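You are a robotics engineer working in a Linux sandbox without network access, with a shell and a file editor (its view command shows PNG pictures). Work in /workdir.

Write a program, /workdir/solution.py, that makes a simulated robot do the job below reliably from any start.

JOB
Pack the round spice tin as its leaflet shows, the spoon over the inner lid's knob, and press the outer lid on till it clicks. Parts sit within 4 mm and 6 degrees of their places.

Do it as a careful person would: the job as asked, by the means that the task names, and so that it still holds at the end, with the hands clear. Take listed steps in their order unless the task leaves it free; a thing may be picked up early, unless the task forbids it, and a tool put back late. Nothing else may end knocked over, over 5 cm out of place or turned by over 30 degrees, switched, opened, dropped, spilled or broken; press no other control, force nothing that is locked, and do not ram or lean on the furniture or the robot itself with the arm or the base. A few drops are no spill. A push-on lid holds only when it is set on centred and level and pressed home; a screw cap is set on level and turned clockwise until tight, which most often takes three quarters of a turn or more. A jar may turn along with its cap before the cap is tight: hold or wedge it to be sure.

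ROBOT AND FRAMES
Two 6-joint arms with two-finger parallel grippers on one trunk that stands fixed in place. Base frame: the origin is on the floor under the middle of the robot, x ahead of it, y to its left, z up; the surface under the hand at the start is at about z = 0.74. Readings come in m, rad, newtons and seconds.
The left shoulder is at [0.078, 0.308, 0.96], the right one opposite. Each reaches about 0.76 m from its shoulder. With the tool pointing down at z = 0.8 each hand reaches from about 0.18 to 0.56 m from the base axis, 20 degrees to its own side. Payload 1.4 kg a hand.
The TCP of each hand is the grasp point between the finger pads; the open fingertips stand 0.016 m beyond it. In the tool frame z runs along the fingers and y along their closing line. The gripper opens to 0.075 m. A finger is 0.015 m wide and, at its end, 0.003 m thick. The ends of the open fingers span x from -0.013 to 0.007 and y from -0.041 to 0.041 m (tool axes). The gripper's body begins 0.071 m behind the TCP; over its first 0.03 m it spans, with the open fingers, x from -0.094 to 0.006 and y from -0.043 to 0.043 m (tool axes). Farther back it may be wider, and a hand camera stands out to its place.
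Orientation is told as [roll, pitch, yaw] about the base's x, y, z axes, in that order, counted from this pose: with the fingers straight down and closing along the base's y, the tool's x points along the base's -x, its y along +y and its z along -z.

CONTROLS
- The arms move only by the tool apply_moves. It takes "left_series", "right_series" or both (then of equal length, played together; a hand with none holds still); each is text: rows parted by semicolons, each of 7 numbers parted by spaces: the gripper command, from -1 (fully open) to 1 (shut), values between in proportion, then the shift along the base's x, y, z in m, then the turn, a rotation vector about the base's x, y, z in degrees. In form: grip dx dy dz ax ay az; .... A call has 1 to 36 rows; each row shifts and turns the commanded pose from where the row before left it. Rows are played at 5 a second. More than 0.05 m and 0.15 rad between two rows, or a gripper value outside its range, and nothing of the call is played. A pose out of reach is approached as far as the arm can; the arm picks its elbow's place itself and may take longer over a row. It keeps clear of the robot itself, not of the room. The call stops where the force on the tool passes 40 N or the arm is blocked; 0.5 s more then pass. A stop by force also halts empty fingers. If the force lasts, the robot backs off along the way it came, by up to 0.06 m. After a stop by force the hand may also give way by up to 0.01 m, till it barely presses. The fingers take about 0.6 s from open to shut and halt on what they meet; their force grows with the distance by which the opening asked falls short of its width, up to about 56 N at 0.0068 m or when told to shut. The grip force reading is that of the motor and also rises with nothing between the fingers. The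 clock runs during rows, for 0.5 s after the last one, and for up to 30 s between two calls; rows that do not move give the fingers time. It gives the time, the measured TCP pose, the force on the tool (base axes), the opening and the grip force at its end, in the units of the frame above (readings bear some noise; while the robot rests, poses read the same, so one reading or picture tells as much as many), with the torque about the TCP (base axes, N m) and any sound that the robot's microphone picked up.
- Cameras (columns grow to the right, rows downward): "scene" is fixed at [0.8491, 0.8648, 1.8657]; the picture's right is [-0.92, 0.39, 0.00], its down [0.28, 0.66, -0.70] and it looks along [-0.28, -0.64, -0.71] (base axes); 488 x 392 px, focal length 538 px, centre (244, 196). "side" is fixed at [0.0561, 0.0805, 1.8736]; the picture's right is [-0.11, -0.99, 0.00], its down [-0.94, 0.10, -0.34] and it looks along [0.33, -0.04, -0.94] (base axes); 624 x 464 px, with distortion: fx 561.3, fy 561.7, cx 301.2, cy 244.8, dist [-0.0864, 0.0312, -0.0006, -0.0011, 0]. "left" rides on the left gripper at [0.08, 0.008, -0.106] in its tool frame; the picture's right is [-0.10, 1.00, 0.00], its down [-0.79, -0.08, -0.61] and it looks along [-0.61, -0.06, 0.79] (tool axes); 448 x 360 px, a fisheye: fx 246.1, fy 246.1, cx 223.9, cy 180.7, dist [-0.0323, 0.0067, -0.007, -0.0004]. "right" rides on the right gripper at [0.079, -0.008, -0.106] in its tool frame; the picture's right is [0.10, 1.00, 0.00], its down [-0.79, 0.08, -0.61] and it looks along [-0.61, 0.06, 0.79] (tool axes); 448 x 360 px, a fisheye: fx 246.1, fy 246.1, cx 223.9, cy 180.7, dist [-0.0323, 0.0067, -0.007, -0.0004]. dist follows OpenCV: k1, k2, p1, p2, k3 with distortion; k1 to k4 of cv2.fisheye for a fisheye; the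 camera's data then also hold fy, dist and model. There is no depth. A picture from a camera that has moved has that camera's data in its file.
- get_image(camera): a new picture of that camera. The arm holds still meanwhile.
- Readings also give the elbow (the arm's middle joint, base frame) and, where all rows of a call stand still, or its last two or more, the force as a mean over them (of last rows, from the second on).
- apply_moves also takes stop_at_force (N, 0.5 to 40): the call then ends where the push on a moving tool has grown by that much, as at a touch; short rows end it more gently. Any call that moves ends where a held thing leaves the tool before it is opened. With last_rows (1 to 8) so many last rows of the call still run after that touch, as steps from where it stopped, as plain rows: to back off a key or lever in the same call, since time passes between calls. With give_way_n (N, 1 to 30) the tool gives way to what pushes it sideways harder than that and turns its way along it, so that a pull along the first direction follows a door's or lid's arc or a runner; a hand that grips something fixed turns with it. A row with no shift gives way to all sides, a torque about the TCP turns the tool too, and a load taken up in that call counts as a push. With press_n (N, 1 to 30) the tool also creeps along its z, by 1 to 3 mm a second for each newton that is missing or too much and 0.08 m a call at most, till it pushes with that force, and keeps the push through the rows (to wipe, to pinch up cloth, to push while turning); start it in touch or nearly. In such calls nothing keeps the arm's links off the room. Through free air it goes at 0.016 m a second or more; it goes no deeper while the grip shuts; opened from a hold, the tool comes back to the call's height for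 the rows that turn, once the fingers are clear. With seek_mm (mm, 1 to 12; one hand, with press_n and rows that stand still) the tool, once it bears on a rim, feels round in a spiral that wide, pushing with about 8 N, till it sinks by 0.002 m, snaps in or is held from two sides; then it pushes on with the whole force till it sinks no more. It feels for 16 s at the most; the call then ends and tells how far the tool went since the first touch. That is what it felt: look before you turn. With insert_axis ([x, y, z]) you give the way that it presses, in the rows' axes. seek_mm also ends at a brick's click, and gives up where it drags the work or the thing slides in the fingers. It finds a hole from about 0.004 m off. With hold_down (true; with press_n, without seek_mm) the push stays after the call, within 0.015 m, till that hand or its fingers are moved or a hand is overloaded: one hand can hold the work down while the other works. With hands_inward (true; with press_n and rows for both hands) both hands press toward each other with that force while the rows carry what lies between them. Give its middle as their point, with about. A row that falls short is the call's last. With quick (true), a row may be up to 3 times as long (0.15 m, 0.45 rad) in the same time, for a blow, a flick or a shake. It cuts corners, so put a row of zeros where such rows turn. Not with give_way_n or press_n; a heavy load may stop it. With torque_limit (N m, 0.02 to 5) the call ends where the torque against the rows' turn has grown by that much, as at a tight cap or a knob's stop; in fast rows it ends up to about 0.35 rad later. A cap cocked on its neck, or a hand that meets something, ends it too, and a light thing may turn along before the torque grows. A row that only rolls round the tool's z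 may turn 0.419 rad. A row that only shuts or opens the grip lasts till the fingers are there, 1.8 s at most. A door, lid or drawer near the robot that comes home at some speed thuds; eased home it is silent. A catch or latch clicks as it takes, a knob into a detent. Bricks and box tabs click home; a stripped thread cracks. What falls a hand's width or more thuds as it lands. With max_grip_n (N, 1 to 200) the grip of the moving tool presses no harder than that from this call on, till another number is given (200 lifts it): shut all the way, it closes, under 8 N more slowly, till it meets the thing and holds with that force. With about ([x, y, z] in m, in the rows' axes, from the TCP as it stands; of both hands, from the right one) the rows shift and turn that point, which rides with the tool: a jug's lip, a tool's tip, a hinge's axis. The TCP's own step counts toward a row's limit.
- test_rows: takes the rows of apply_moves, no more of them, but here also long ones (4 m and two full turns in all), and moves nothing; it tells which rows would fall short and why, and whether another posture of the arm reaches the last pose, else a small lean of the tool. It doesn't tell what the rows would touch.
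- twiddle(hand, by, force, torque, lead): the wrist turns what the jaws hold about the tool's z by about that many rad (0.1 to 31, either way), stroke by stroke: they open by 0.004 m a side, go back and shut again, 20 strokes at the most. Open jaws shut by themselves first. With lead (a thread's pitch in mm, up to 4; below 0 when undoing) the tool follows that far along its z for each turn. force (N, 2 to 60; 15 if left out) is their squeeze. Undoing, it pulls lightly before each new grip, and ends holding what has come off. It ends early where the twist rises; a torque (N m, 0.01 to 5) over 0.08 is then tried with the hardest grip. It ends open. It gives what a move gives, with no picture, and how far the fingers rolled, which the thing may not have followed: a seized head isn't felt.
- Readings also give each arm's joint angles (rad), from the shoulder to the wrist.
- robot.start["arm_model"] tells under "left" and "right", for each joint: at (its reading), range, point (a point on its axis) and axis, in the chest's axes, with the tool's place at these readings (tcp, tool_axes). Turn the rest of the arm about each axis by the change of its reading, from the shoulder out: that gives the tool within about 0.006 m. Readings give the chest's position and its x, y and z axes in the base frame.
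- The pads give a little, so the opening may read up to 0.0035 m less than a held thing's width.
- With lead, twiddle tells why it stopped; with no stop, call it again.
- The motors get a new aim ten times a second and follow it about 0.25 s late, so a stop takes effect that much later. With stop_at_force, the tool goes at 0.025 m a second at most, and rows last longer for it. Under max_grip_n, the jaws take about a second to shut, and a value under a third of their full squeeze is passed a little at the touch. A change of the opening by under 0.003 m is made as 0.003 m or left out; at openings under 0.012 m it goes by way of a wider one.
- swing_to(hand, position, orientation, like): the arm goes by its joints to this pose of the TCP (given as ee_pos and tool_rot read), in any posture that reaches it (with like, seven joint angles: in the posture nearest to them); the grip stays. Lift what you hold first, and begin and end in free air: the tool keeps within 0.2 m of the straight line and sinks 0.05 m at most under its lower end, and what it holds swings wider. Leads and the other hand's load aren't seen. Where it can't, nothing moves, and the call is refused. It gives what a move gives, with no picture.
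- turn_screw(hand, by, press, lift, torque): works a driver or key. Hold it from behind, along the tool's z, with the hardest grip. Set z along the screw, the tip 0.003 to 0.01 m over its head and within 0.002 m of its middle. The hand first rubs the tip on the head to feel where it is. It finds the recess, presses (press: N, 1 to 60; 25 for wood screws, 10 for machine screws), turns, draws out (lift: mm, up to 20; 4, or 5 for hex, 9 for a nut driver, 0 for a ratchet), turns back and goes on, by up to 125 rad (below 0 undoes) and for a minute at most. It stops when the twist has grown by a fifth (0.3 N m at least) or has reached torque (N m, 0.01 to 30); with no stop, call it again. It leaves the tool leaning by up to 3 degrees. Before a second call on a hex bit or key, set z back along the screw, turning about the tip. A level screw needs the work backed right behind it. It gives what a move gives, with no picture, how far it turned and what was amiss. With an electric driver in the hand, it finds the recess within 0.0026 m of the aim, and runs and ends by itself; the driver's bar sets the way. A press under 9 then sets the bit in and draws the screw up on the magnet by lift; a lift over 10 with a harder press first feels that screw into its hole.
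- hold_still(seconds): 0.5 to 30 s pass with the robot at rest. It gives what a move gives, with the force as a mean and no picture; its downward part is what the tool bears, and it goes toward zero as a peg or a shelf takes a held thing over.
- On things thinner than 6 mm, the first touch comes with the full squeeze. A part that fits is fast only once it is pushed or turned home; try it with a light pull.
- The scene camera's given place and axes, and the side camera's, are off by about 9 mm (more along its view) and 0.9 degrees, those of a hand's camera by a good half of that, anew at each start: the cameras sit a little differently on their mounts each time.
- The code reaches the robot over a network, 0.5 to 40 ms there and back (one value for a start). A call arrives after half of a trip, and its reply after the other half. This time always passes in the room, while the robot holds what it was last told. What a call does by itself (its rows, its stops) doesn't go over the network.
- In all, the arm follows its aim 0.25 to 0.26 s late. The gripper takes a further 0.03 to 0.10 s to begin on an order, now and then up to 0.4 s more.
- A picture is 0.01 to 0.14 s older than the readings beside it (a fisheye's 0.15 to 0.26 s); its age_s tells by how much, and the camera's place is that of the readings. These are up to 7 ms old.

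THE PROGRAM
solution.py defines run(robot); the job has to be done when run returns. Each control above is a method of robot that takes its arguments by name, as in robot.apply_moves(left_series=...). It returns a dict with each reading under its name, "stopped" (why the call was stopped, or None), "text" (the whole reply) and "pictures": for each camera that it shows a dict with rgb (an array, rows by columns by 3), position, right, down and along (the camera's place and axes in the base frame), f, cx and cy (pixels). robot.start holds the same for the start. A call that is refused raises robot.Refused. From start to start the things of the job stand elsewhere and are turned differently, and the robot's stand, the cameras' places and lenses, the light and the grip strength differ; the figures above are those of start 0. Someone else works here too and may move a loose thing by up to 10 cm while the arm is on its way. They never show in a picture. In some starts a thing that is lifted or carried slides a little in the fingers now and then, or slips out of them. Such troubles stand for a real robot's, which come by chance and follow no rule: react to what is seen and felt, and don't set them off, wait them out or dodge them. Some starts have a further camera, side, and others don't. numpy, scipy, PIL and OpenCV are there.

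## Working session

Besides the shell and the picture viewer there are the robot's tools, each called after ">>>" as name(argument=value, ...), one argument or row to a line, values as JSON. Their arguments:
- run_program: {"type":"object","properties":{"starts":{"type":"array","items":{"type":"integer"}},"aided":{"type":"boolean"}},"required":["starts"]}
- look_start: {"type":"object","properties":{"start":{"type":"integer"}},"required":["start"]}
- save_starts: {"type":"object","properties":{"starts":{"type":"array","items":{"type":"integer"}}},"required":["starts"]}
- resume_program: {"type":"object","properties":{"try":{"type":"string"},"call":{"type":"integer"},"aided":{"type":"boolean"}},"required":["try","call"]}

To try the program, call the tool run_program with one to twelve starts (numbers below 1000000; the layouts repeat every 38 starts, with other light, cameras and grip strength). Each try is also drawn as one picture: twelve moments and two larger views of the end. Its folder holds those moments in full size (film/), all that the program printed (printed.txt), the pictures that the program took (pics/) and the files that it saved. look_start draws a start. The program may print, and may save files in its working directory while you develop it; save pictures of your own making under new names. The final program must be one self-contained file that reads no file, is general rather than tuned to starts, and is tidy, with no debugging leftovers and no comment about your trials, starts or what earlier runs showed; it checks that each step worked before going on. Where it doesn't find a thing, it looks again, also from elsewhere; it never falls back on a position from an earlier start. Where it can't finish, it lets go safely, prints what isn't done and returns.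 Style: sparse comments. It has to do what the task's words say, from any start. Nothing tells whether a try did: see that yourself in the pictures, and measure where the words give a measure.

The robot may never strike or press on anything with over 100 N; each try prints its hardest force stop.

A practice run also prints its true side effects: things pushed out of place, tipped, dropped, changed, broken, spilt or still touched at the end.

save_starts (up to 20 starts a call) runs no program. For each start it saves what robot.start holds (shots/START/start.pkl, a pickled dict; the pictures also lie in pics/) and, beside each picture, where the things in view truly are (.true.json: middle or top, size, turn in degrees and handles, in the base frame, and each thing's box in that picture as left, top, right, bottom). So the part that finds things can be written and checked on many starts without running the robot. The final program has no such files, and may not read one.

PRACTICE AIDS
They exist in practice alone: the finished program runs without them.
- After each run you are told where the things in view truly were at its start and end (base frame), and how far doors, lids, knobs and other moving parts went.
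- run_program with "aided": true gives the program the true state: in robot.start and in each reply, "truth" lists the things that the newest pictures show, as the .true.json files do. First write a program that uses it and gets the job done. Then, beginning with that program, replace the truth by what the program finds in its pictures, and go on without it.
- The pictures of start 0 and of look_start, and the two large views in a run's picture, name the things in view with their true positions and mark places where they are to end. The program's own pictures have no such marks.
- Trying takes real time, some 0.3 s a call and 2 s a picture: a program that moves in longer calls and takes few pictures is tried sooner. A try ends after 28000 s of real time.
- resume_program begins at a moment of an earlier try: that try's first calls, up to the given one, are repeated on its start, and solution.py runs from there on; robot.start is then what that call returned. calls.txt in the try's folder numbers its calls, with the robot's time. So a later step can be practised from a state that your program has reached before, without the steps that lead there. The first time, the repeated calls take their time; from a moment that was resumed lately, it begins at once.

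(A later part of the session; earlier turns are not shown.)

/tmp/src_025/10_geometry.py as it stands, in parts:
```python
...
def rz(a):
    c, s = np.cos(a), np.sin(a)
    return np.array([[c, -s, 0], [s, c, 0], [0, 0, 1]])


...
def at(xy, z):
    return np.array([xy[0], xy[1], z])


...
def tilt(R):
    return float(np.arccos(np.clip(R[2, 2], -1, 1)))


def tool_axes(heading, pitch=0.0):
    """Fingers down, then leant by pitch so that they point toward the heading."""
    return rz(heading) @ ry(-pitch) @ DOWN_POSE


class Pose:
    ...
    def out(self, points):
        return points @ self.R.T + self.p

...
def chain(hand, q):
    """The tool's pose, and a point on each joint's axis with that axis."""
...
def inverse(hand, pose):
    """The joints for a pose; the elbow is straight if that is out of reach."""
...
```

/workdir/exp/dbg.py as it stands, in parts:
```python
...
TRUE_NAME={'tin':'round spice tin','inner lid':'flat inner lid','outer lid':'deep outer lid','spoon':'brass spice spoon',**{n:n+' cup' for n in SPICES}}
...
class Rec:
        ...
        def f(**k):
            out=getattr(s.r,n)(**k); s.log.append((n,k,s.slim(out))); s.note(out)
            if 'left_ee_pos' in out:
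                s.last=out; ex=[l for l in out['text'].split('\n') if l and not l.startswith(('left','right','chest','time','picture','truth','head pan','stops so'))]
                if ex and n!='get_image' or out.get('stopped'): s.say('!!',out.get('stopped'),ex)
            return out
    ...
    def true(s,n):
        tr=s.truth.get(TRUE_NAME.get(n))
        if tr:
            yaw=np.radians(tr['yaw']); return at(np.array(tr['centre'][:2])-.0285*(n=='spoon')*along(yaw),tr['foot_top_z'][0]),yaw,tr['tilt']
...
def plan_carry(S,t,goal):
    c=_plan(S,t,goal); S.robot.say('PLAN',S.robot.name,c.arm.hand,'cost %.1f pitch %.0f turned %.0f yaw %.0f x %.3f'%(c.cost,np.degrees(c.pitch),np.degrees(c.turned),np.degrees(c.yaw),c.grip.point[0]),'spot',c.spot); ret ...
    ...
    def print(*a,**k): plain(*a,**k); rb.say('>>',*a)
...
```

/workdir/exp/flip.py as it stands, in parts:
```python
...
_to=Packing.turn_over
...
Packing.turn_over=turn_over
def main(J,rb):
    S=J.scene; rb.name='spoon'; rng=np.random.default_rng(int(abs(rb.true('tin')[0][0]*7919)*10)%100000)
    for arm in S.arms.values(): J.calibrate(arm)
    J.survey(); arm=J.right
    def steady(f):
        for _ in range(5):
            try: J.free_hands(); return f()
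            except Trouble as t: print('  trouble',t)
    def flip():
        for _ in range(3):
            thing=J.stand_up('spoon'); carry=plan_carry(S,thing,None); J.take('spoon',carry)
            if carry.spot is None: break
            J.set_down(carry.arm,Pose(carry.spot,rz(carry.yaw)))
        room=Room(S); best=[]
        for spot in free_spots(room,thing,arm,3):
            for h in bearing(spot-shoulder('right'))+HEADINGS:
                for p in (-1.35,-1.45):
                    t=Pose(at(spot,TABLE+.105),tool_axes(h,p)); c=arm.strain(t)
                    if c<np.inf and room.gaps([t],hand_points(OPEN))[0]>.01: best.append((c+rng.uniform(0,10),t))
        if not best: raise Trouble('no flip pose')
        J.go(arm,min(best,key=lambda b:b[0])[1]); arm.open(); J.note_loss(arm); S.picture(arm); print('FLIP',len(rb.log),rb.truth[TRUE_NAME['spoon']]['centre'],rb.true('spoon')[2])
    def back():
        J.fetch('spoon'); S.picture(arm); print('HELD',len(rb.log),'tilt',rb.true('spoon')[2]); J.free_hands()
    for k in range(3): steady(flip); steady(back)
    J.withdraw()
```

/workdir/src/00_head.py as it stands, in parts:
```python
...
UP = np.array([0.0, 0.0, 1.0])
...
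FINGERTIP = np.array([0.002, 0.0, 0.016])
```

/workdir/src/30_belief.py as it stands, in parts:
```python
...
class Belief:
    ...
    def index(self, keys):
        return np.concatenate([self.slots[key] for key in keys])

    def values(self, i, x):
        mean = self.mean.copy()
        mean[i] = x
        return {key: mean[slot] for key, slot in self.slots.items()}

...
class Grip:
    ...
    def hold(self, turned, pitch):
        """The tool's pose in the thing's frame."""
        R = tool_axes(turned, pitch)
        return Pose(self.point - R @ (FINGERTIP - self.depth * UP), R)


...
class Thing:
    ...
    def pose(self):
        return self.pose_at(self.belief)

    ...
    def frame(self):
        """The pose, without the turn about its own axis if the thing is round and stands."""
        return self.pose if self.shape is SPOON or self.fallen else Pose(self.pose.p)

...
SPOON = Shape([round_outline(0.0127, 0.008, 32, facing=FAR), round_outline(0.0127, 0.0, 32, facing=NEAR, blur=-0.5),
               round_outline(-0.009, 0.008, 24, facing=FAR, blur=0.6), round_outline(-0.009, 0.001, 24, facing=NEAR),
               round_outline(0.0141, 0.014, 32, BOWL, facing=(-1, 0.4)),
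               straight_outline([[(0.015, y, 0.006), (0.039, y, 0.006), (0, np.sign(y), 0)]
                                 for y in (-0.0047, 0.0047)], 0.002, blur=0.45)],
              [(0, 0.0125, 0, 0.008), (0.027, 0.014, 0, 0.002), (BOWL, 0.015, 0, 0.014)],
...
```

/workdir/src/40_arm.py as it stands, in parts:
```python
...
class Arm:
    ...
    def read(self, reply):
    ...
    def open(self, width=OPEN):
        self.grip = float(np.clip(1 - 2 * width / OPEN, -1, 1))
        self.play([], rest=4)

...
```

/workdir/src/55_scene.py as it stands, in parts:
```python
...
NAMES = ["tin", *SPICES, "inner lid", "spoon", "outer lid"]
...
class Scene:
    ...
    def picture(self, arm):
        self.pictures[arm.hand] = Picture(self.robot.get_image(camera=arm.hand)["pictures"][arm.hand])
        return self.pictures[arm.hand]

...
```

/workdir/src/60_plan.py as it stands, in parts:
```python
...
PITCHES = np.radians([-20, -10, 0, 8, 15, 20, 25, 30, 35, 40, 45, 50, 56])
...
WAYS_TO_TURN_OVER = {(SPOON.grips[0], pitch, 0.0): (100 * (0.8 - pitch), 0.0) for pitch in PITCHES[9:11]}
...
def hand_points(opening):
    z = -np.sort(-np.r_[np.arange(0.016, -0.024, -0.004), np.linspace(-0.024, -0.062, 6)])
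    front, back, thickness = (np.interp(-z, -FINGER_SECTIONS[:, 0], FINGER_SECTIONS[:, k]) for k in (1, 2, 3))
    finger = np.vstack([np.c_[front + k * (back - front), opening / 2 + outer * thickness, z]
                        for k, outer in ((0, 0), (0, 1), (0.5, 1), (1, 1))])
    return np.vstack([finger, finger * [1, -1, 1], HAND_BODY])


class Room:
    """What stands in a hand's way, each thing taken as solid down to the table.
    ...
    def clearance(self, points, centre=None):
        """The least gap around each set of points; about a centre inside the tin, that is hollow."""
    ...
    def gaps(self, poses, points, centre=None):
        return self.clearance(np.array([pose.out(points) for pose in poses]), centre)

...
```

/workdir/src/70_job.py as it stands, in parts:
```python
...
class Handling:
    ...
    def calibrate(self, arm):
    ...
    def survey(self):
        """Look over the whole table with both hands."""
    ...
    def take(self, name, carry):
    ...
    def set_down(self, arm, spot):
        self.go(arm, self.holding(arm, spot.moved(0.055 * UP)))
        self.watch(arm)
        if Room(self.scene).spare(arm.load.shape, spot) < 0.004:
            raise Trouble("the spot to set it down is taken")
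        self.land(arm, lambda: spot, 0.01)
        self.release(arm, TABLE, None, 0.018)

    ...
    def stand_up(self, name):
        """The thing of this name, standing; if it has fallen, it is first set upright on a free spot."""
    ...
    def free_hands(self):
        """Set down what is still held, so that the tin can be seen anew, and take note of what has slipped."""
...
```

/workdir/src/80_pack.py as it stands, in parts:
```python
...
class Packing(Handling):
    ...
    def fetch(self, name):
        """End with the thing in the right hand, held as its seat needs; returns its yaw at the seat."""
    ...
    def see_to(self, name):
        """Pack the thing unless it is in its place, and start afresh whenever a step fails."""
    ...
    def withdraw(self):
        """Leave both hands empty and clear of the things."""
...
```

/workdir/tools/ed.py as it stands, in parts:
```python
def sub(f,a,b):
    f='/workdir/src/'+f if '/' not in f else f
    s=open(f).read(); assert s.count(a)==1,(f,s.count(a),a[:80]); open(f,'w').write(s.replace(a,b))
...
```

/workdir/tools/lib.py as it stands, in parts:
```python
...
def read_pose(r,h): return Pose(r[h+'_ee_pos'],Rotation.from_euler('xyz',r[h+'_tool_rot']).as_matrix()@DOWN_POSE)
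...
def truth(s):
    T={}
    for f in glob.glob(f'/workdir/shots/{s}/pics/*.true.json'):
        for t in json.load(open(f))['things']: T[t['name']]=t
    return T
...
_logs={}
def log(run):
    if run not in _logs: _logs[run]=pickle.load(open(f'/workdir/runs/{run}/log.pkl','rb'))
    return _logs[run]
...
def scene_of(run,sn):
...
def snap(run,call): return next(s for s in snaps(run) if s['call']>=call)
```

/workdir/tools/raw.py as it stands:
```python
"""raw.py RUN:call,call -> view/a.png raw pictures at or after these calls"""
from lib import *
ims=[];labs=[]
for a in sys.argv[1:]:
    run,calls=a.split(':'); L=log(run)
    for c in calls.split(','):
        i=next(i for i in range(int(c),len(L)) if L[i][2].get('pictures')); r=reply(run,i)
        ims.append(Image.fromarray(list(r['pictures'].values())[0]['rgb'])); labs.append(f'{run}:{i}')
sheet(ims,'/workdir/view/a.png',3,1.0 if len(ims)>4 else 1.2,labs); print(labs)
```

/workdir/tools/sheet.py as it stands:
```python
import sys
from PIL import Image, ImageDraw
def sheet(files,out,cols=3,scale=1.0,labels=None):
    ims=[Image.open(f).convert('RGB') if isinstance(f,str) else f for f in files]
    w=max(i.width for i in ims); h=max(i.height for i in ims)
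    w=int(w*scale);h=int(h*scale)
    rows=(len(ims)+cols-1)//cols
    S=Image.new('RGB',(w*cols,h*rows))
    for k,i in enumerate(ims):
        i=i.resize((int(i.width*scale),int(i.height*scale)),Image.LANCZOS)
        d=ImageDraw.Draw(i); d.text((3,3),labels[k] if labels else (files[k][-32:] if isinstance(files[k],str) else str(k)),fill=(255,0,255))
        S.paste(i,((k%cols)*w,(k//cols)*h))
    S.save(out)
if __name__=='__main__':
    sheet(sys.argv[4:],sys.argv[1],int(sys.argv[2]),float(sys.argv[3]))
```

```bash
cd /workdir/tools; export OMP_NUM_THREADS=1 OPENBLAS_NUM_THREADS=1; python3 - <<'E'
from lib import *
import lib,re
for d in sorted(glob.glob('/workdir/runs/0[12]*')):
    run=os.path.basename(d)
    if not os.path.exists(d+'/trace.txt') or not os.path.exists(d+'/log.pkl') or run<'018': continue
    T=open(d+'/trace.txt').read().split('\n'); plan=None; out=[]
    for l in T:
        if ' PLAN ' in l: plan=l
        m=re.match(r'\s*(\d+)\s+mv (take|settle) miss \[(.*)\] z (-?\d+) Fz (\S+)',l)
        if m and plan and 'spoon' in plan and int(m[4])<8:
            p=int(re.search(r'pitch (-?\d+)',plan)[1])
            if p>=35:
                h='right' if ' right ' in plan else 'left'; r=log(run)[int(m[1])][2]; pose=read_pose(r,h)
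                out.append('%s p%d/%.0f z%s F%s%s'%(m[1],p,np.degrees(tilt(-pose.R)),m[4],m[5],'!' if r['stopped'] else ''))
    if out: print(run,' | '.join(out[:12]))
    lib._logs.clear()
E
python3 raw.py 027_start88:187,192 >/dev/null; ls ../runs/027_start88/film | head -20; python3 - <<'E'
import pickle
L=pickle.load(open('/workdir/runs/027_start88/log.pkl','rb')); print(L[188][1]); print(L[188][2]['text'][:900])
E
```

```text
020_start17 361 p35/32 z3 F0.5
027_start88 52 p45/46 z3 F4.5 | 93 p45/47 z3 F6.7 | 146 p45/47 z3 F8.1 | 188 p45/47 z4 F3.4! | 189 p45/47 z3 F9.4
027_start89 48 p45/47 z3 F3.2 | 65 p45/48 z3 F0.6 | 82 p45/48 z3 F3.1 | 99 p45/48 z3 F1.5 | 116 p45/48 z4 F1.9 | 137 p45/48 z3 F0.3 | 154 p45/48 z3 F3.2 | 171 p45/48 z3 F2.4 | 188 p45/48 z3 F1.7 | 207 p45/48 z3 F4.2 | 256 p45/48 z4 F1.5 | 273 p45/48 z3 F0.7
027_start91 61 p45/47 z3 F6.3 | 105 p45/48 z2 F6.8 | 106 p45/48 z2 F14.8 | 107 p45/48 z2 F11.4 | 108 p45/48 z2 F12.3 | 109 p45/48 z2 F20.0 | 154 p45/48 z1 F10.7 | 155 p45/48 z2 F10.7 | 156 p45/48 z1 F12.2 | 157 p45/48 z1 F15.1 | 158 p45/48 z1 F15.3
00_0s.png
01_30s.png
02_55s.png
03_87s.png
04_119s.png
05_148s.png
06_189s.png
07_225s.png
08_279s.png
09_354s.png
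10_422s.png
11_520s.png
{'right_series': '0.2000 0.000381 0.000439 0.001482 0.0261 -0.0413 -0.0458; 0.2000 0.000524 -0.003064 -0.011573 -0.0711 0.1152 -0.4841; 0.2000 0.000924 -0.000218 -0.009291 0.1077 -0.1767 -0.1122; 0.2000 0.000000 0.000000 0.000000 0.0000 0.0000 0.0000; 0.2000 0.000000 0.000000 0.000000 0.0000 0.0000 0.0000; 0.2000 0.000000 0.000000 0.000000 0.0000 0.0000 0.0000'}
time_s: 459.3
left_ee_pos: [0.2806, 0.4409, 0.9774]
left_tool_rot: [0.024, -0.008, 0.489]
left_wrist_force: [-0.3, -0.2, 0.4]
left_mean force: [0.45, 0.04, -0.57]
left_ft_torque: [0.01, 0.02, 0.0]
left_grip_width: 0.027
left_gripper_force: 0.1
left_joint angles: [-0.545, 0.117, 0.0, 1.71, 1.304, 1.595, -0.056]
left_elbow: [0.104, 0.3261, 1.2218]
right_ee_pos: [0.3457, -0.1097, 0.7623]
right_tool_rot: [0.063, -0.81, 0.551]
right_wrist_force: [-2.2, -0.8, 3.4]
right_mean force: [-10.7, -6.25, 21.64]
right_ft_torque: [-0.05, -0.02, -0.03]
right_grip_width: 0.03
right_gripper_force: 0.1
right_joint angles: [0.559, 0.419, 0.0, 2.674, -0.761, 1.513, 0.005]
right_elbow: [0.1681, -0.2331, 1.2009]
right joints allow a turn about the tool's z of: [2.094, -2.094]
chest position: [-0.0, 0.0, 0.96]
chest axes: [[1.0, 0.0, 0.0001], [0.0, 1.0, 0.0], [-0.0001, 0.0, 1.0]]
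stops so far: 1, the hardest at 
```

```bash
cd /workdir/tools; export OMP_NUM_THREADS=1 OPENBLAS_NUM_THREADS=1; python3 - <<'E'
from ed import *
sub('30_belief.py','''        """The tool's pose in the thing's frame."""
        R = tool_axes(turned, pitch)
        return Pose(self.point - R @ (FINGERTIP - self.depth * UP), R)
''','''        """The tool's pose in the thing's frame; the fingertips' lower corner stays above the thing's foot."""
        R, point = tool_axes(turned, pitch), at(self.point, max(self.point[2], 0.0062 * abs(np.sin(pitch))))
        return Pose(point - R @ (FINGERTIP - self.depth * UP), R)
''')
s=open('/workdir/exp/flip.py').read(); s=s[:s.index('def main')]+'''def main(J,rb):
    S=J.scene; arm=J.right
    for a in S.arms.values(): J.calibrate(a)
    J.survey()
    for name in NAMES[1:-2]: J.see_to(name)
    rb.name='spoon'
    def steady(f):
        for _ in range(2):
            try: J.free_hands(); return f()
            except Trouble as t: print('  trouble',t)
    def flip():
        global WAYS_TO_TURN_OVER
        keep=SPOON.grips,WAYS_TO_TURN_OVER; g=SPOON.grips[2]
        SPOON.grips=[g]+[x for x in keep[0] if x is not g]; WAYS_TO_TURN_OVER={(g,p,g.turns[5]):(100*(.8-p),0.) for p in PITCHES[9:11]}
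        try:
            for _ in range(3):
                thing=J.stand_up('spoon'); carry=plan_carry(S,thing,None); J.take('spoon',carry)
                if carry.spot is None: break
                J.set_down(carry.arm,Pose(carry.spot,rz(carry.yaw)))
        finally: SPOON.grips,WAYS_TO_TURN_OVER=keep
        _to(J,arm); S.picture(arm); print('FLIP',len(rb.log),rb.truth[TRUE_NAME['spoon']]['centre'],rb.true('spoon')[2])
    def back():
        J.fetch('spoon'); S.picture(arm); print('HELD',len(rb.log),'tilt',rb.true('spoon')[2]); J.free_hands()
    for k in range(3):
        for _ in range(2):
            if rb.true('spoon')[2]<90: steady(flip)
        if k<2: steady(back)
    try:
        for name in NAMES[-2:]: J.see_to(name)
    finally: J.withdraw()
'''
open('/workdir/exp/flip.py','w').write(s)
E
timeout 300 python3 t_plan.py 17; cd ..; python3 tools/build.py exp/dbg.py exp/flip.py
```

```text
17 22s 37 sal:L8/4 14/0 fen:L40/9 8/2 chi:L40/8 0/2 tur:14/3 pep:29/7 cor:L14/7 25/4 cum:L8/13 20/10 inn:14/1 spo:R35/18 14/6 out:25/2 
```

>>> run_program(
  starts=[88,89,90,91,92,93],
  aided=true,
)

```text
start 88: the program ran to its end; ended at 1826 s after 896 calls; force stops 0; side effects: none; picture: runs/028_start88/film.png
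truly, at the start (base frame, m): round spice tin middle [0.542, -0.072, 0.768], turned 176.0 degrees; salt cup middle [0.508, 0.117, 0.761], turned -63.0 degrees; turmeric cup middle [0.278, -0.009, 0.761], turned -179.0 degrees; chilli cup middle [0.401, 0.253, 0.761], turned 33.0 degrees; fenugreek cup middle [0.613, 0.106, 0.761], turned -169.0 degrees; cumin cup middle [0.367, 0.017, 0.761], turned -15.0 degrees; coriander cup middle [0.336, 0.153, 0.761], turned 106.0 degrees; pepper cup middle [0.298, 0.259, 0.761], turned 33.0 degrees; flat inner lid middle [0.348, -0.284, 0.751], turned 91.0 degrees; brass spice spoon middle [0.268, -0.132, 0.747], turned -36.0 degrees; deep outer lid middle [0.591, -0.328, 0.765], turned -111.0 degrees; upright skewer middle [0.575, 0.565, 0.82], turned -90.0 degrees; three-armed handle middle [0.637, 0.44, 0.756], turned -90.0 degrees; upright skewer middle [0.645, 0.565, 0.82], turned -90.0 degrees
truly, at the end (base frame, m): round spice tin middle [0.545, -0.072, 0.768], turned 176.0 degrees; salt cup middle [0.545, -0.072, 0.765], turned -90.0 degrees; turmeric cup middle [0.488, -0.056, 0.765], turned 88.0 degrees; chilli cup middle [0.503, -0.114, 0.765], turned -6.0 degrees; fenugreek cup middle [0.559, -0.129, 0.765], turned -176.0 degrees; cumin cup middle [0.599, -0.088, 0.765], turned -31.0 degrees; coriander cup middle [0.587, -0.032, 0.765], turned 72.0 degrees; pepper cup middle [0.529, -0.015, 0.765], turned 46.0 degrees; flat inner lid middle [0.544, -0.073, 0.797], turned 113.0 degrees; brass spice spoon middle [0.564, -0.054, 0.796], turned 44.0 degrees; deep outer lid middle [0.545, -0.072, 0.81], turned -82.0 degrees; upright skewer middle [0.575, 0.565, 0.82], turned -90.0 degrees; three-armed handle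 middle [0.637, 0.44, 0.756], turned -90.0 degrees; upright skewer middle [0.645, 0.565, 0.82], turned -90.0 degrees; skewer peg board middle [0.645, 0.565, 0.751], turned -90.0 degrees
fenugreek: it slipped from the fingers
  trouble it is no longer where it was
FLIP 438 [0.337, -0.189, 0.746] 174
  judged True -0.02 -0.06 -0.05 true 174
  judged True -0.01 -0.09 -0.13 true 174
  turned 488 pitch 45 -> 57 tilt 84 foot 0.744 [-1. -1.  1.] now 0
  judged False 0.06 0.11 0.20 true 0
HELD 531 tilt 0
FLIP 574 [0.366, -0.2, 0.747] 0
FLIP 593 [0.381, -0.19, 0.746] 174
  judged True -0.01 -0.07 -0.07 true 174
  judged True -0.05 -0.07 -0.12 true 174
  turned 643 pitch 45 -> 51 tilt 89 foot 0.743 [-1. -1.  0.] now 0
  judged False 0.08 0.12 0.21 true 0
HELD 684 tilt 0
FLIP 727 [0.405, -0.18, 0.747] 0
FLIP 769 [0.388, -0.177, 0.746] 174
  judged True -0.05 -0.05 -0.04 true 174
  judged True 0.01 -0.05 -0.12 true 174
  turned 817 pitch 46 -> 51 tilt 89 foot 0.742 [ 0. -0.  1.] now 0
  judged False 0.09 0.09 0.20 true 0
ERR inn 1.4 out 0.0 spo 2.3 sal 0.0 fen 0.9 chi 1.6 tur 1.2 pep 1.8 cor 0.7 cum 1.9 spoonyaw -0.3 z 46 49 45
tin moved 3 nudges 6 calls 897 pics 268 t 1826 cpu 220 MB 280

start 89: the program ran to its end; ended at 1022 s after 507 calls; force stops 0; side effects: none; picture: runs/028_start89/film.png
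truly, at the start (base frame, m): round spice tin middle [0.417, -0.085, 0.768], turned -174.0 degrees; salt cup middle [0.428, 0.172, 0.761], turned 151.0 degrees; turmeric cup middle [0.304, 0.276, 0.761], turned 129.0 degrees; chilli cup middle [0.541, 0.24, 0.761], turned 97.0 degrees; fenugreek cup middle [0.535, 0.145, 0.761], turned -107.0 degrees; cumin cup middle [0.59, -0.006, 0.761], turned -13.0 degrees; coriander cup middle [0.735, 0.232, 0.761], turned -134.0 degrees; pepper cup middle [0.415, 0.274, 0.761], turned -48.0 degrees; flat inner lid middle [0.341, -0.345, 0.751], turned -91.0 degrees; brass spice spoon middle [0.308, 0.167, 0.747], turned -53.0 degrees; deep outer lid middle [0.589, -0.318, 0.765], turned -174.0 degrees; upright skewer middle [0.575, 0.565, 0.82], turned -90.0 degrees; three-armed handle middle [0.637, 0.44, 0.756], turned -90.0 degrees; upright skewer middle [0.645, 0.565, 0.82], turned -90.0 degrees
truly, at the end (base frame, m): round spice tin middle [0.417, -0.085, 0.768], turned -174.0 degrees; salt cup middle [0.417, -0.085, 0.765], turned 100.0 degrees; turmeric cup middle [0.36, -0.075, 0.765], turned -20.0 degrees; chilli cup middle [0.381, -0.129, 0.765], turned 1.0 degrees; fenugreek cup middle [0.438, -0.139, 0.765], turned -87.0 degrees; cumin cup middle [0.475, -0.095, 0.765], turned -109.0 degrees; coriander cup middle [0.455, -0.04, 0.765], turned 173.0 degrees; pepper cup middle [0.398, -0.03, 0.765], turned -47.0 degrees; flat inner lid middle [0.418, -0.085, 0.797], turned -55.0 degrees; brass spice spoon middle [0.436, -0.064, 0.796], turned 50.0 degrees; deep outer lid middle [0.417, -0.085, 0.81], turned -141.0 degrees; upright skewer middle [0.575, 0.565, 0.82], turned -90.0 degrees; three-armed handle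 middle [0.637, 0.44, 0.756], turned -90.0 degrees; upright skewer middle [0.645, 0.565, 0.82], turned -90.0 degrees
inner lid: it is no longer where it was
  trouble no hand can get at it
  trouble no hand can get at it
  trouble no hand can get at it
  trouble no hand can get at it
HELD 417 tilt 0
  trouble no hand can get at it
  trouble no hand can get at it
  trouble no hand can get at it
  trouble no hand can get at it
HELD 440 tilt 0
  trouble no hand can get at it
  trouble no hand can get at it
  trouble no hand can get at it
  trouble no hand can get at it
ERR inn 1.0 out 0.0 spo 1.1 sal 0.0 fen 1.1 chi 1.3 tur 0.2 pep 1.2 cor 1.0 cum 0.9 spoonyaw -0.2 z 46 49 45
tin moved 0 nudges 1 calls 508 pics 161 t 1022 cpu 160 MB 276

start 90: the program ran to its end; ended at 927 s after 461 calls; force stops 0; side effects: none; picture: runs/028_start90/film.png
truly, at the start (base frame, m): round spice tin middle [0.466, -0.086, 0.768], turned 6.0 degrees; salt cup middle [0.27, -0.002, 0.761], turned 88.0 degrees; turmeric cup middle [0.278, 0.125, 0.761], turned 117.0 degrees; chilli cup middle [0.618, 0.267, 0.761], turned 23.0 degrees; fenugreek cup middle [0.57, 0.082, 0.761], turned 80.0 degrees; cumin cup middle [0.516, 0.201, 0.761], turned 8.0 degrees; coriander cup middle [0.612, 0.181, 0.761], turned -8.0 degrees; pepper cup middle [0.37, 0.138, 0.761], turned -86.0 degrees; flat inner lid middle [0.329, -0.354, 0.751], turned -92.0 degrees; brass spice spoon middle [0.381, 0.231, 0.747], turned -135.0 degrees; deep outer lid middle [0.57, -0.336, 0.765], turned -94.0 degrees; upright skewer middle [0.575, 0.565, 0.82], turned -90.0 degrees; three-armed handle middle [0.637, 0.44, 0.756], turned -90.0 degrees; upright skewer middle [0.645, 0.565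, 0.82], turned -90.0 degrees; skewer peg board middle [0.645, 0.565, 0.751], turned -90.0 degrees
truly, at the end (base frame, m): round spice tin middle [0.466, -0.086, 0.768], turned 6.0 degrees; salt cup middle [0.467, -0.085, 0.765], turned 11.0 degrees; turmeric cup middle [0.409, -0.072, 0.765], turned 23.0 degrees; chilli cup middle [0.424, -0.128, 0.765], turned -85.0 degrees; fenugreek cup middle [0.481, -0.142, 0.765], turned 76.0 degrees; cumin cup middle [0.524, -0.101, 0.765], turned -100.0 degrees; coriander cup middle [0.507, -0.042, 0.765], turned -67.0 degrees; pepper cup middle [0.451, -0.03, 0.765], turned -46.0 degrees; flat inner lid middle [0.466, -0.086, 0.797], turned -51.0 degrees; brass spice spoon middle [0.486, -0.066, 0.796], turned 46.0 degrees; deep outer lid middle [0.466, -0.086, 0.81], turned -62.0 degrees; upright skewer middle [0.575, 0.565, 0.82], turned -90.0 degrees; three-armed handle middle [0.637, 0.44, 0.756], turned -90.0 degrees; upright skewer middle [0.645, 0.565, 0.82], turned -90.0 degrees
salt: it is no longer where it was
chilli: it slipped from the fingers
inner lid: it slipped from the fingers
FLIP 354 [0.343, -0.181, 0.747] 0
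  trouble no hand can get at it
  trouble no hand can get at it
  judged False 0.10 0.14 0.21 true 0
HELD 374 tilt 0
  trouble no hand can get at it
  trouble no hand can get at it
  trouble no hand can get at it
  trouble no hand can get at it
HELD 396 tilt 0
  trouble no hand can get at it
  trouble no hand can get at it
  trouble no hand can get at it
  trouble no hand can get at it
ERR inn 0.0 out 0.0 spo 0.5 sal 1.4 fen 0.6 chi 1.5 tur 0.9 pep 0.6 cor 2.6 cum 1.9 spoonyaw 0.4 z 46 49 45
tin moved 0 nudges 0 calls 462 pics 150 t 927 cpu 140 MB 267

start 91: the program ran to its end; ended at 1635 s after 796 calls; force stops 0; side effects: none; picture: runs/028_start91/film.png
truly, at the start (base frame, m): round spice tin middle [0.498, -0.064, 0.768], turned -110.0 degrees; salt cup middle [0.323, -0.004, 0.761], turned -135.0 degrees; turmeric cup middle [0.378, 0.129, 0.761], turned 175.0 degrees; chilli cup middle [0.733, 0.267, 0.761], turned -70.0 degrees; fenugreek cup middle [0.401, 0.283, 0.761], turned 159.0 degrees; cumin cup middle [0.298, 0.16, 0.761], turned 168.0 degrees; coriander cup middle [0.539, 0.187, 0.761], turned -107.0 degrees; pepper cup middle [0.458, 0.179, 0.761], turned -98.0 degrees; flat inner lid middle [0.353, -0.335, 0.751], turned 119.0 degrees; brass spice spoon middle [0.301, -0.123, 0.747], turned 109.0 degrees; deep outer lid middle [0.591, -0.379, 0.765], turned -88.0 degrees
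truly, at the end (base frame, m): round spice tin middle [0.5, -0.064, 0.768], turned -111.0 degrees; salt cup middle [0.501, -0.064, 0.765], turned -156.0 degrees; turmeric cup middle [0.444, -0.05, 0.765], turned 110.0 degrees; chilli cup middle [0.46, -0.106, 0.765], turned -138.0 degrees; fenugreek cup middle [0.516, -0.12, 0.765], turned 162.0 degrees; cumin cup middle [0.558, -0.077, 0.765], turned 89.0 degrees; coriander cup middle [0.541, -0.021, 0.765], turned 176.0 degrees; pepper cup middle [0.483, -0.007, 0.765], turned -109.0 degrees; flat inner lid middle [0.501, -0.063, 0.797], turned 153.0 degrees; brass spice spoon middle [0.52, -0.042, 0.796], turned 47.0 degrees; deep outer lid middle [0.5, -0.064, 0.81], turned -51.0 degrees; upright skewer middle [0.575, 0.565, 0.82], turned -90.0 degrees; three-armed handle middle [0.637, 0.44, 0.756], turned -90.0 degrees; upright skewer middle [0.645, 0.565, 0.82], turned -90.0 degrees
chilli: it slipped from the fingers
pepper: it is no longer where it was
FLIP 423 [0.384, -0.189, 0.746] 174
  judged True -0.03 -0.07 -0.09 true 174
  turned 448 pitch 45 -> 57 tilt 84 foot 0.758 [-2. -1.  2.] now 174
  judged True -0.04 -0.06 -0.07 true 174
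  judged True -0.02 -0.10 -0.09 true 174
  turned 503 pitch 46 -> 52 tilt 88 foot 0.739 [-1. -1.  1.] now 0
  judged False 0.11 0.13 0.15 true 0
HELD 523 tilt 1
FLIP 563 [0.348, -0.188, 0.746] 174
  judged True -0.08 -0.03 -0.08 true 174
  judged True -0.02 -0.07 -0.02 true 174
  turned 614 pitch 46 -> 51 tilt 89 foot 0.743 [-1. -1.  1.] now 0
  judged False 0.13 0.10 0.18 true 0
HELD 635 tilt 0
FLIP 675 [0.321, -0.214, 0.746] 174
  judged True -0.07 -0.09 -0.08 true 174
  judged True -0.02 -0.06 -0.10 true 175
  turned 727 pitch 45 -> 51 tilt 89 foot 0.741 [ 1. -1. -1.] now 0
  judged False 0.13 0.12 0.18 true 0
ERR inn 1.4 out 0.0 spo 1.3 sal 1.0 fen 0.6 chi 0.0 tur 0.6 pep 1.5 cor 1.4 cum 1.7 spoonyaw 0.6 z 46 49 45
443 !! None ['the right forearm leant on something, up to 10 N']
445 !! None ['the right forearm leant on something, up to 11 N']
446 !! None ['the right forearm leant on something, up to 8 N']
609 !! None ['the right forearm leant on something, up to 7 N']
611 !! None ['the right forearm leant on something, up to 6 N']
612 !! None ['the right forearm leant on something, up to 5 N']
722 !! None ['the right forearm leant on something, up to 6 N']
724 !! None ['the right forearm leant on something, up to 4 N']
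tin moved 2 nudges 3 calls 797 pics 243 t 1635 cpu 181 MB 296

start 92: the program ran to its end; ended at 1369 s after 677 calls; force stops 0; side effects: none; picture: runs/028_start92/film.png
truly, at the start (base frame, m): round spice tin middle [0.452, -0.101, 0.768], turned -173.0 degrees; salt cup middle [0.4, 0.193, 0.761], turned -91.0 degrees; turmeric cup middle [0.353, 0.104, 0.761], turned 102.0 degrees; chilli cup middle [0.507, 0.306, 0.761], turned -168.0 degrees; fenugreek cup middle [0.322, 0.185, 0.761], turned -171.0 degrees; cumin cup middle [0.393, 0.267, 0.761], turned 94.0 degrees; coriander cup middle [0.51, 0.11, 0.761], turned -111.0 degrees; pepper cup middle [0.287, -0.14, 0.761], turned 100.0 degrees; flat inner lid middle [0.378, -0.32, 0.751], turned -88.0 degrees; brass spice spoon middle [0.231, -0.041, 0.747], turned -117.0 degrees; deep outer lid middle [0.665, -0.364, 0.765], turned 168.0 degrees; upright skewer middle [0.575, 0.565, 0.82], turned -90.0 degrees; three-armed handle middle [0.637, 0.44, 0.756], turned -90.0 degrees; upright skewer middle [0.645, 0.565, 0.82], turned -90.0 degrees; skewer peg board middle [0.645, 0.565, 0.751], turned -90.0 degrees
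truly, at the end (base frame, m): round spice tin middle [0.457, -0.099, 0.768], turned -174.0 degrees; salt cup middle [0.456, -0.099, 0.765], turned -143.0 degrees; turmeric cup middle [0.401, -0.087, 0.765], turned 19.0 degrees; chilli cup middle [0.417, -0.141, 0.765], turned 109.0 degrees; fenugreek cup middle [0.475, -0.155, 0.765], turned 41.0 degrees; cumin cup middle [0.514, -0.111, 0.765], turned -8.0 degrees; coriander cup middle [0.497, -0.056, 0.765], turned -137.0 degrees; pepper cup middle [0.441, -0.043, 0.765], turned 155.0 degrees; flat inner lid middle [0.457, -0.099, 0.797], turned -48.0 degrees; brass spice spoon middle [0.475, -0.078, 0.796], turned 48.0 degrees; deep outer lid middle [0.457, -0.099, 0.81], turned -162.0 degrees; upright skewer middle [0.575, 0.565, 0.82], turned -90.0 degrees; three-armed handle middle [0.637, 0.44, 0.756], turned -90.0 degrees; upright skewer middle [0.645, 0.565, 0.82], turned -90.0 degrees
fenugreek: it slipped from the fingers
cumin: it slipped from the fingers
FLIP 367 [0.349, -0.25, 0.746] 174
  judged True -0.06 -0.03 -0.08 true 174
  turned 396 pitch 45 -> 51 tilt 89 foot 0.740 [-1. -1.  2.] now 0
  judged False 0.09 0.12 0.17 true 0
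HELD 416 tilt 0
  trouble the fingers did not get around it
  trouble the fingers did not get around it
  trouble the fingers did not get around it
  trouble the fingers did not get around it
HELD 488 tilt 0
FLIP 534 [0.321, -0.234, 0.746] 174
  judged True -0.07 -0.06 -0.07 true 174
  judged True -0.04 -0.08 -0.02 true 174
  turned 587 pitch 45 -> 57 tilt 84 foot 0.754 [-0. -1.  4.] now 0
  judged False 0.09 0.12 0.19 true 0
outer lid: it slipped from the fingers
ERR inn 0.0 out 0.0 spo 1.1 sal 1.0 fen 1.0 chi 0.8 tur 1.0 pep 1.3 cor 0.7 cum 1.0 spoonyaw 0.8 z 46 49 45
363 !! None ['the right forearm leant on something, up to 11 N']
364 !! None ['the right forearm leant on something, up to 10 N']
365 !! None ['the right forearm leant on something, up to 8 N']
530 !! None ['the right forearm leant on something, up to 7 N']
531 !! None ['the right forearm leant on something, up to 6 N']
532 !! None ['the right forearm leant on something, up to 4 N']
582 !! None ['the right forearm leant on something, up to 18 N']
584 !! None ['the right forearm leant on something, up to 17 N']
585 !! None ['the right forearm leant on something, up to 15 N']
tin moved 5 nudges 1 calls 678 pics 210 t 1369 cpu 180 MB 294

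start 93: the program ran to its end; ended at 825 s after 444 calls; force stops 0; side effects: none; picture: runs/028_start93/film.png
truly, at the start (base frame, m): round spice tin middle [0.488, -0.072, 0.768], turned -96.0 degrees; salt cup middle [0.332, 0.231, 0.761], turned 16.0 degrees; turmeric cup middle [0.302, 0.132, 0.761], turned 76.0 degrees; chilli cup middle [0.676, 0.249, 0.761], turned -140.0 degrees; fenugreek cup middle [0.655, 0.089, 0.761], turned 80.0 degrees; cumin cup middle [0.486, 0.243, 0.761], turned 12.0 degrees; coriander cup middle [0.529, 0.124, 0.761], turned -163.0 degrees; pepper cup middle [0.426, 0.148, 0.761], turned -34.0 degrees; flat inner lid middle [0.39, -0.336, 0.751], turned -93.0 degrees; brass spice spoon middle [0.642, -0.125, 0.747], turned 99.0 degrees; deep outer lid middle [0.608, -0.316, 0.765], turned -84.0 degrees; upright skewer middle [0.625, 0.565, 0.82], turned -90.0 degrees; three-armed handle middle [0.687, 0.44, 0.756], turned -90.0 degrees
truly, at the end (base frame, m): round spice tin middle [0.488, -0.072, 0.768], turned -96.0 degrees; salt cup middle [0.488, -0.072, 0.765], turned -30.0 degrees; turmeric cup middle [0.433, -0.059, 0.765], turned -12.0 degrees; chilli cup middle [0.448, -0.115, 0.765], turned 158.0 degrees; fenugreek cup middle [0.506, -0.127, 0.765], turned 117.0 degrees; cumin cup middle [0.546, -0.086, 0.765], turned -103.0 degrees; coriander cup middle [0.528, -0.028, 0.765], turned 145.0 degrees; pepper cup middle [0.471, -0.016, 0.765], turned 6.0 degrees; flat inner lid middle [0.489, -0.072, 0.797], turned -58.0 degrees; brass spice spoon middle [0.383, -0.334, 0.747], turned 68.0 degrees; deep outer lid middle [0.608, -0.316, 0.765], turned -84.0 degrees; upright skewer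 middle [0.625, 0.565, 0.82], turned -90.0 degrees
  trouble it is no longer where it was
Traceback (most recent call last):
  File "solution.py", line 2231, in run
    try: J=rb.job=Packing(rb); main(J,rb) if 'main' in globals() else (J.run(),J.withdraw(),J.left_to_do() and print('LEFT',J.left_to_do()))
                               ~~~~^^^^^^
  File "solution.py", line 2284, in main
    if rb.true('spoon')[2]<90: steady(flip)
                               ~~~~~~^^^^^^
  File "solution.py", line 2267, in steady
    try: J.free_hands(); return f()
                                ~^^
  File "solution.py", line 2279, in flip
    _to(J,arm); S.picture(arm); print('FLIP',len(rb.log),rb.truth[TRUE_NAME['spoon']]['centre'],rb.true('spoon')[2])
    ~~~^^^^^^^
  File "solution.py", line 1887, in turn_over
    arm.load.put(arm.load.pose @ OVERTURNED, slack(), arm, fallen=True)
    ^^^^^^^^^^^^
AttributeError: 'NoneType' object has no attribute 'put'

ERR inn 1.0 out 271.9 spo 310.8 sal 0.0 fen 1.0 chi 0.7 tur 1.6 pep 0.6 cor 1.6 cum 1.8 spoonyaw 20.8 z 46 0 0
tin moved 0 nudges 2 calls 445 pics 139 t 825 cpu 88 MB 297
```

```bash
cd /workdir/tools; export OMP_NUM_THREADS=1 OPENBLAS_NUM_THREADS=1; python3 - <<'E'
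from lib import *
import lib
for run,calls in (('028_start91',(443,445,499,609,611,722)),('028_start92',(363,392,530,582,584)),('028_start88',(484,639,813,434,589))):
    L=log(run)
    for c in calls:
        r=L[c][2]
        while 'right_ee_pos' not in r: c-=1; r=L[c][2]
        pose=read_pose(r,'right'); q=inverse('right',pose); _,P,_=chain('right',q)
        sn=snap(run,c-8); S,a=scene_of(run,sn); room=Room(S,S.spoon)
        F=np.vstack([np.linspace(P[2],P[3],6),P[4]])
        print(run[-2:],c,'leant' in r['text'],'tcp',(pose.p*1000).round(),'lean %.0f'%np.degrees(tilt(-pose.R)),'q',q,'elbow',(P[2]*1000).round(),'w4',(P[3]*1000).round(),'w5',(P[4]*1000).round(),'clear %.0f'%(room.clearance(F)*1000),'hand %.0f'%(room.gaps([pose],hand_points(.01))[0]*1000))
    lib._logs.clear()
E
grep -l "leant" ../runs/*/trace.txt
```

```text
91 443 True tcp [ 349. -224.  805.] lean 54 q [ 0.7   0.99  1.62  1.23  2.27 -0.61] elbow [ 245. -145. 1104.] w4 [380. -33. 923.] w5 [344. -63. 866.] clear 71 hand 13
91 445 True tcp [ 350. -224.  805.] lean 54 q [ 0.69  1.    1.61  1.23  2.28 -0.61] elbow [ 246. -146. 1103.] w4 [381. -33. 923.] w5 [344. -64. 866.] clear 71 hand 12
91 498 False tcp [ 348. -225.  789.] lean 49 q [ 0.68  0.95  1.69  1.1   2.22 -0.68] elbow [ 243. -152. 1113.] w4 [376. -45. 927.] w5 [343. -71. 866.] clear 70 hand 13
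91 609 True tcp [ 349. -222.  788.] lean 49 q [ 0.68  0.96  1.68  1.1   2.22 -0.69] elbow [ 243. -151. 1112.] w4 [376. -42. 926.] w5 [344. -69. 865.] clear 70 hand 13
91 611 True tcp [ 349. -222.  788.] lean 49 q [ 0.68  0.96  1.67  1.1   2.22 -0.69] elbow [ 243. -151. 1111.] w4 [376. -42. 926.] w5 [344. -68. 865.] clear 70 hand 13
91 722 True tcp [ 348. -223.  789.] lean 48 q [ 0.68  0.96  1.68  1.1   2.21 -0.69] elbow [ 243. -151. 1112.] w4 [376. -43. 927.] w5 [344. -70. 866.] clear 70 hand 14
92 363 True tcp [ 321. -267.  812.] lean 58 q [ 0.7   0.83  2.01  0.96  2.41 -0.79] elbow [ 224. -160. 1137.] w4 [323. -77. 921.] w5 [ 288. -106.  863.] clear 76 hand 26
92 391 False tcp [ 326. -282.  787.] lean 49 q [ 0.62  0.75  2.14  0.69  2.32 -1.  ] elbow [ 222. -183. 1153.] w4 [ 319. -113.  931.] w5 [ 294. -131.  864.] clear 73 hand 24
92 530 True tcp [ 321. -263.  811.] lean 57 q [ 0.71  0.84  1.99  0.98  2.38 -0.78] elbow [ 224. -159. 1136.] w4 [325. -72. 922.] w5 [ 290. -102.  864.] clear 73 hand 23
92 582 True tcp [ 330. -278.  800.] lean 54 q [ 0.65  0.79  2.07  0.8   2.39 -0.91] elbow [ 226. -175. 1146.] w4 [ 325. -100.  927.] w5 [ 296. -122.  863.] clear 69 hand 19
92 584 True tcp [ 330. -278.  800.] lean 54 q [ 0.65  0.79  2.07  0.8   2.39 -0.91] elbow [ 226. -175. 1146.] w4 [ 326. -100.  927.] w5 [ 296. -122.  862.] clear 68 hand 18
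88 483 False tcp [ 320. -136.  788.] lean 53 q [ 0.98  1.06  1.54  1.24  2.25 -0.65] elbow [ 200.  -92. 1088.] w4 [299.  55. 908.] w5 [272.  16. 852.] clear 103 hand 39
88 638 False tcp [ 320. -134.  790.] lean 48 q [ 0.97  0.98  1.61  1.15  2.19 -0.73] elbow [ 196. -103. 1107.] w4 [298.  45. 930.] w5 [274.  11. 869.] clear 105 hand 40
88 812 False tcp [ 322. -137.  788.] lean 47 q [ 0.96  0.97  1.62  1.13  2.19 -0.73] elbow [ 197. -105. 1109.] w4 [299.  42. 931.] w5 [276.   8. 869.] clear 107 hand 42
88 434 False tcp [ 358. -216.  806.] lean 58 q [ 0.78  0.92  1.82  1.    2.45 -0.86] elbow [ 224. -139. 1120.] w4 [332. -32. 919.] w5 [302. -61. 857.] clear 125 hand 69
88 589 False tcp [ 374. -211.  804.] lean 58 q [ 0.75  0.96  1.73  1.03  2.45 -0.87] elbow [ 232. -139. 1112.] w4 [350. -28. 918.] w5 [321. -56. 856.] clear 123 hand 66
../runs/014_start1/trace.txt
../runs/027_start91/trace.txt
../runs/028_start91/trace.txt
../runs/028_start92/trace.txt
```

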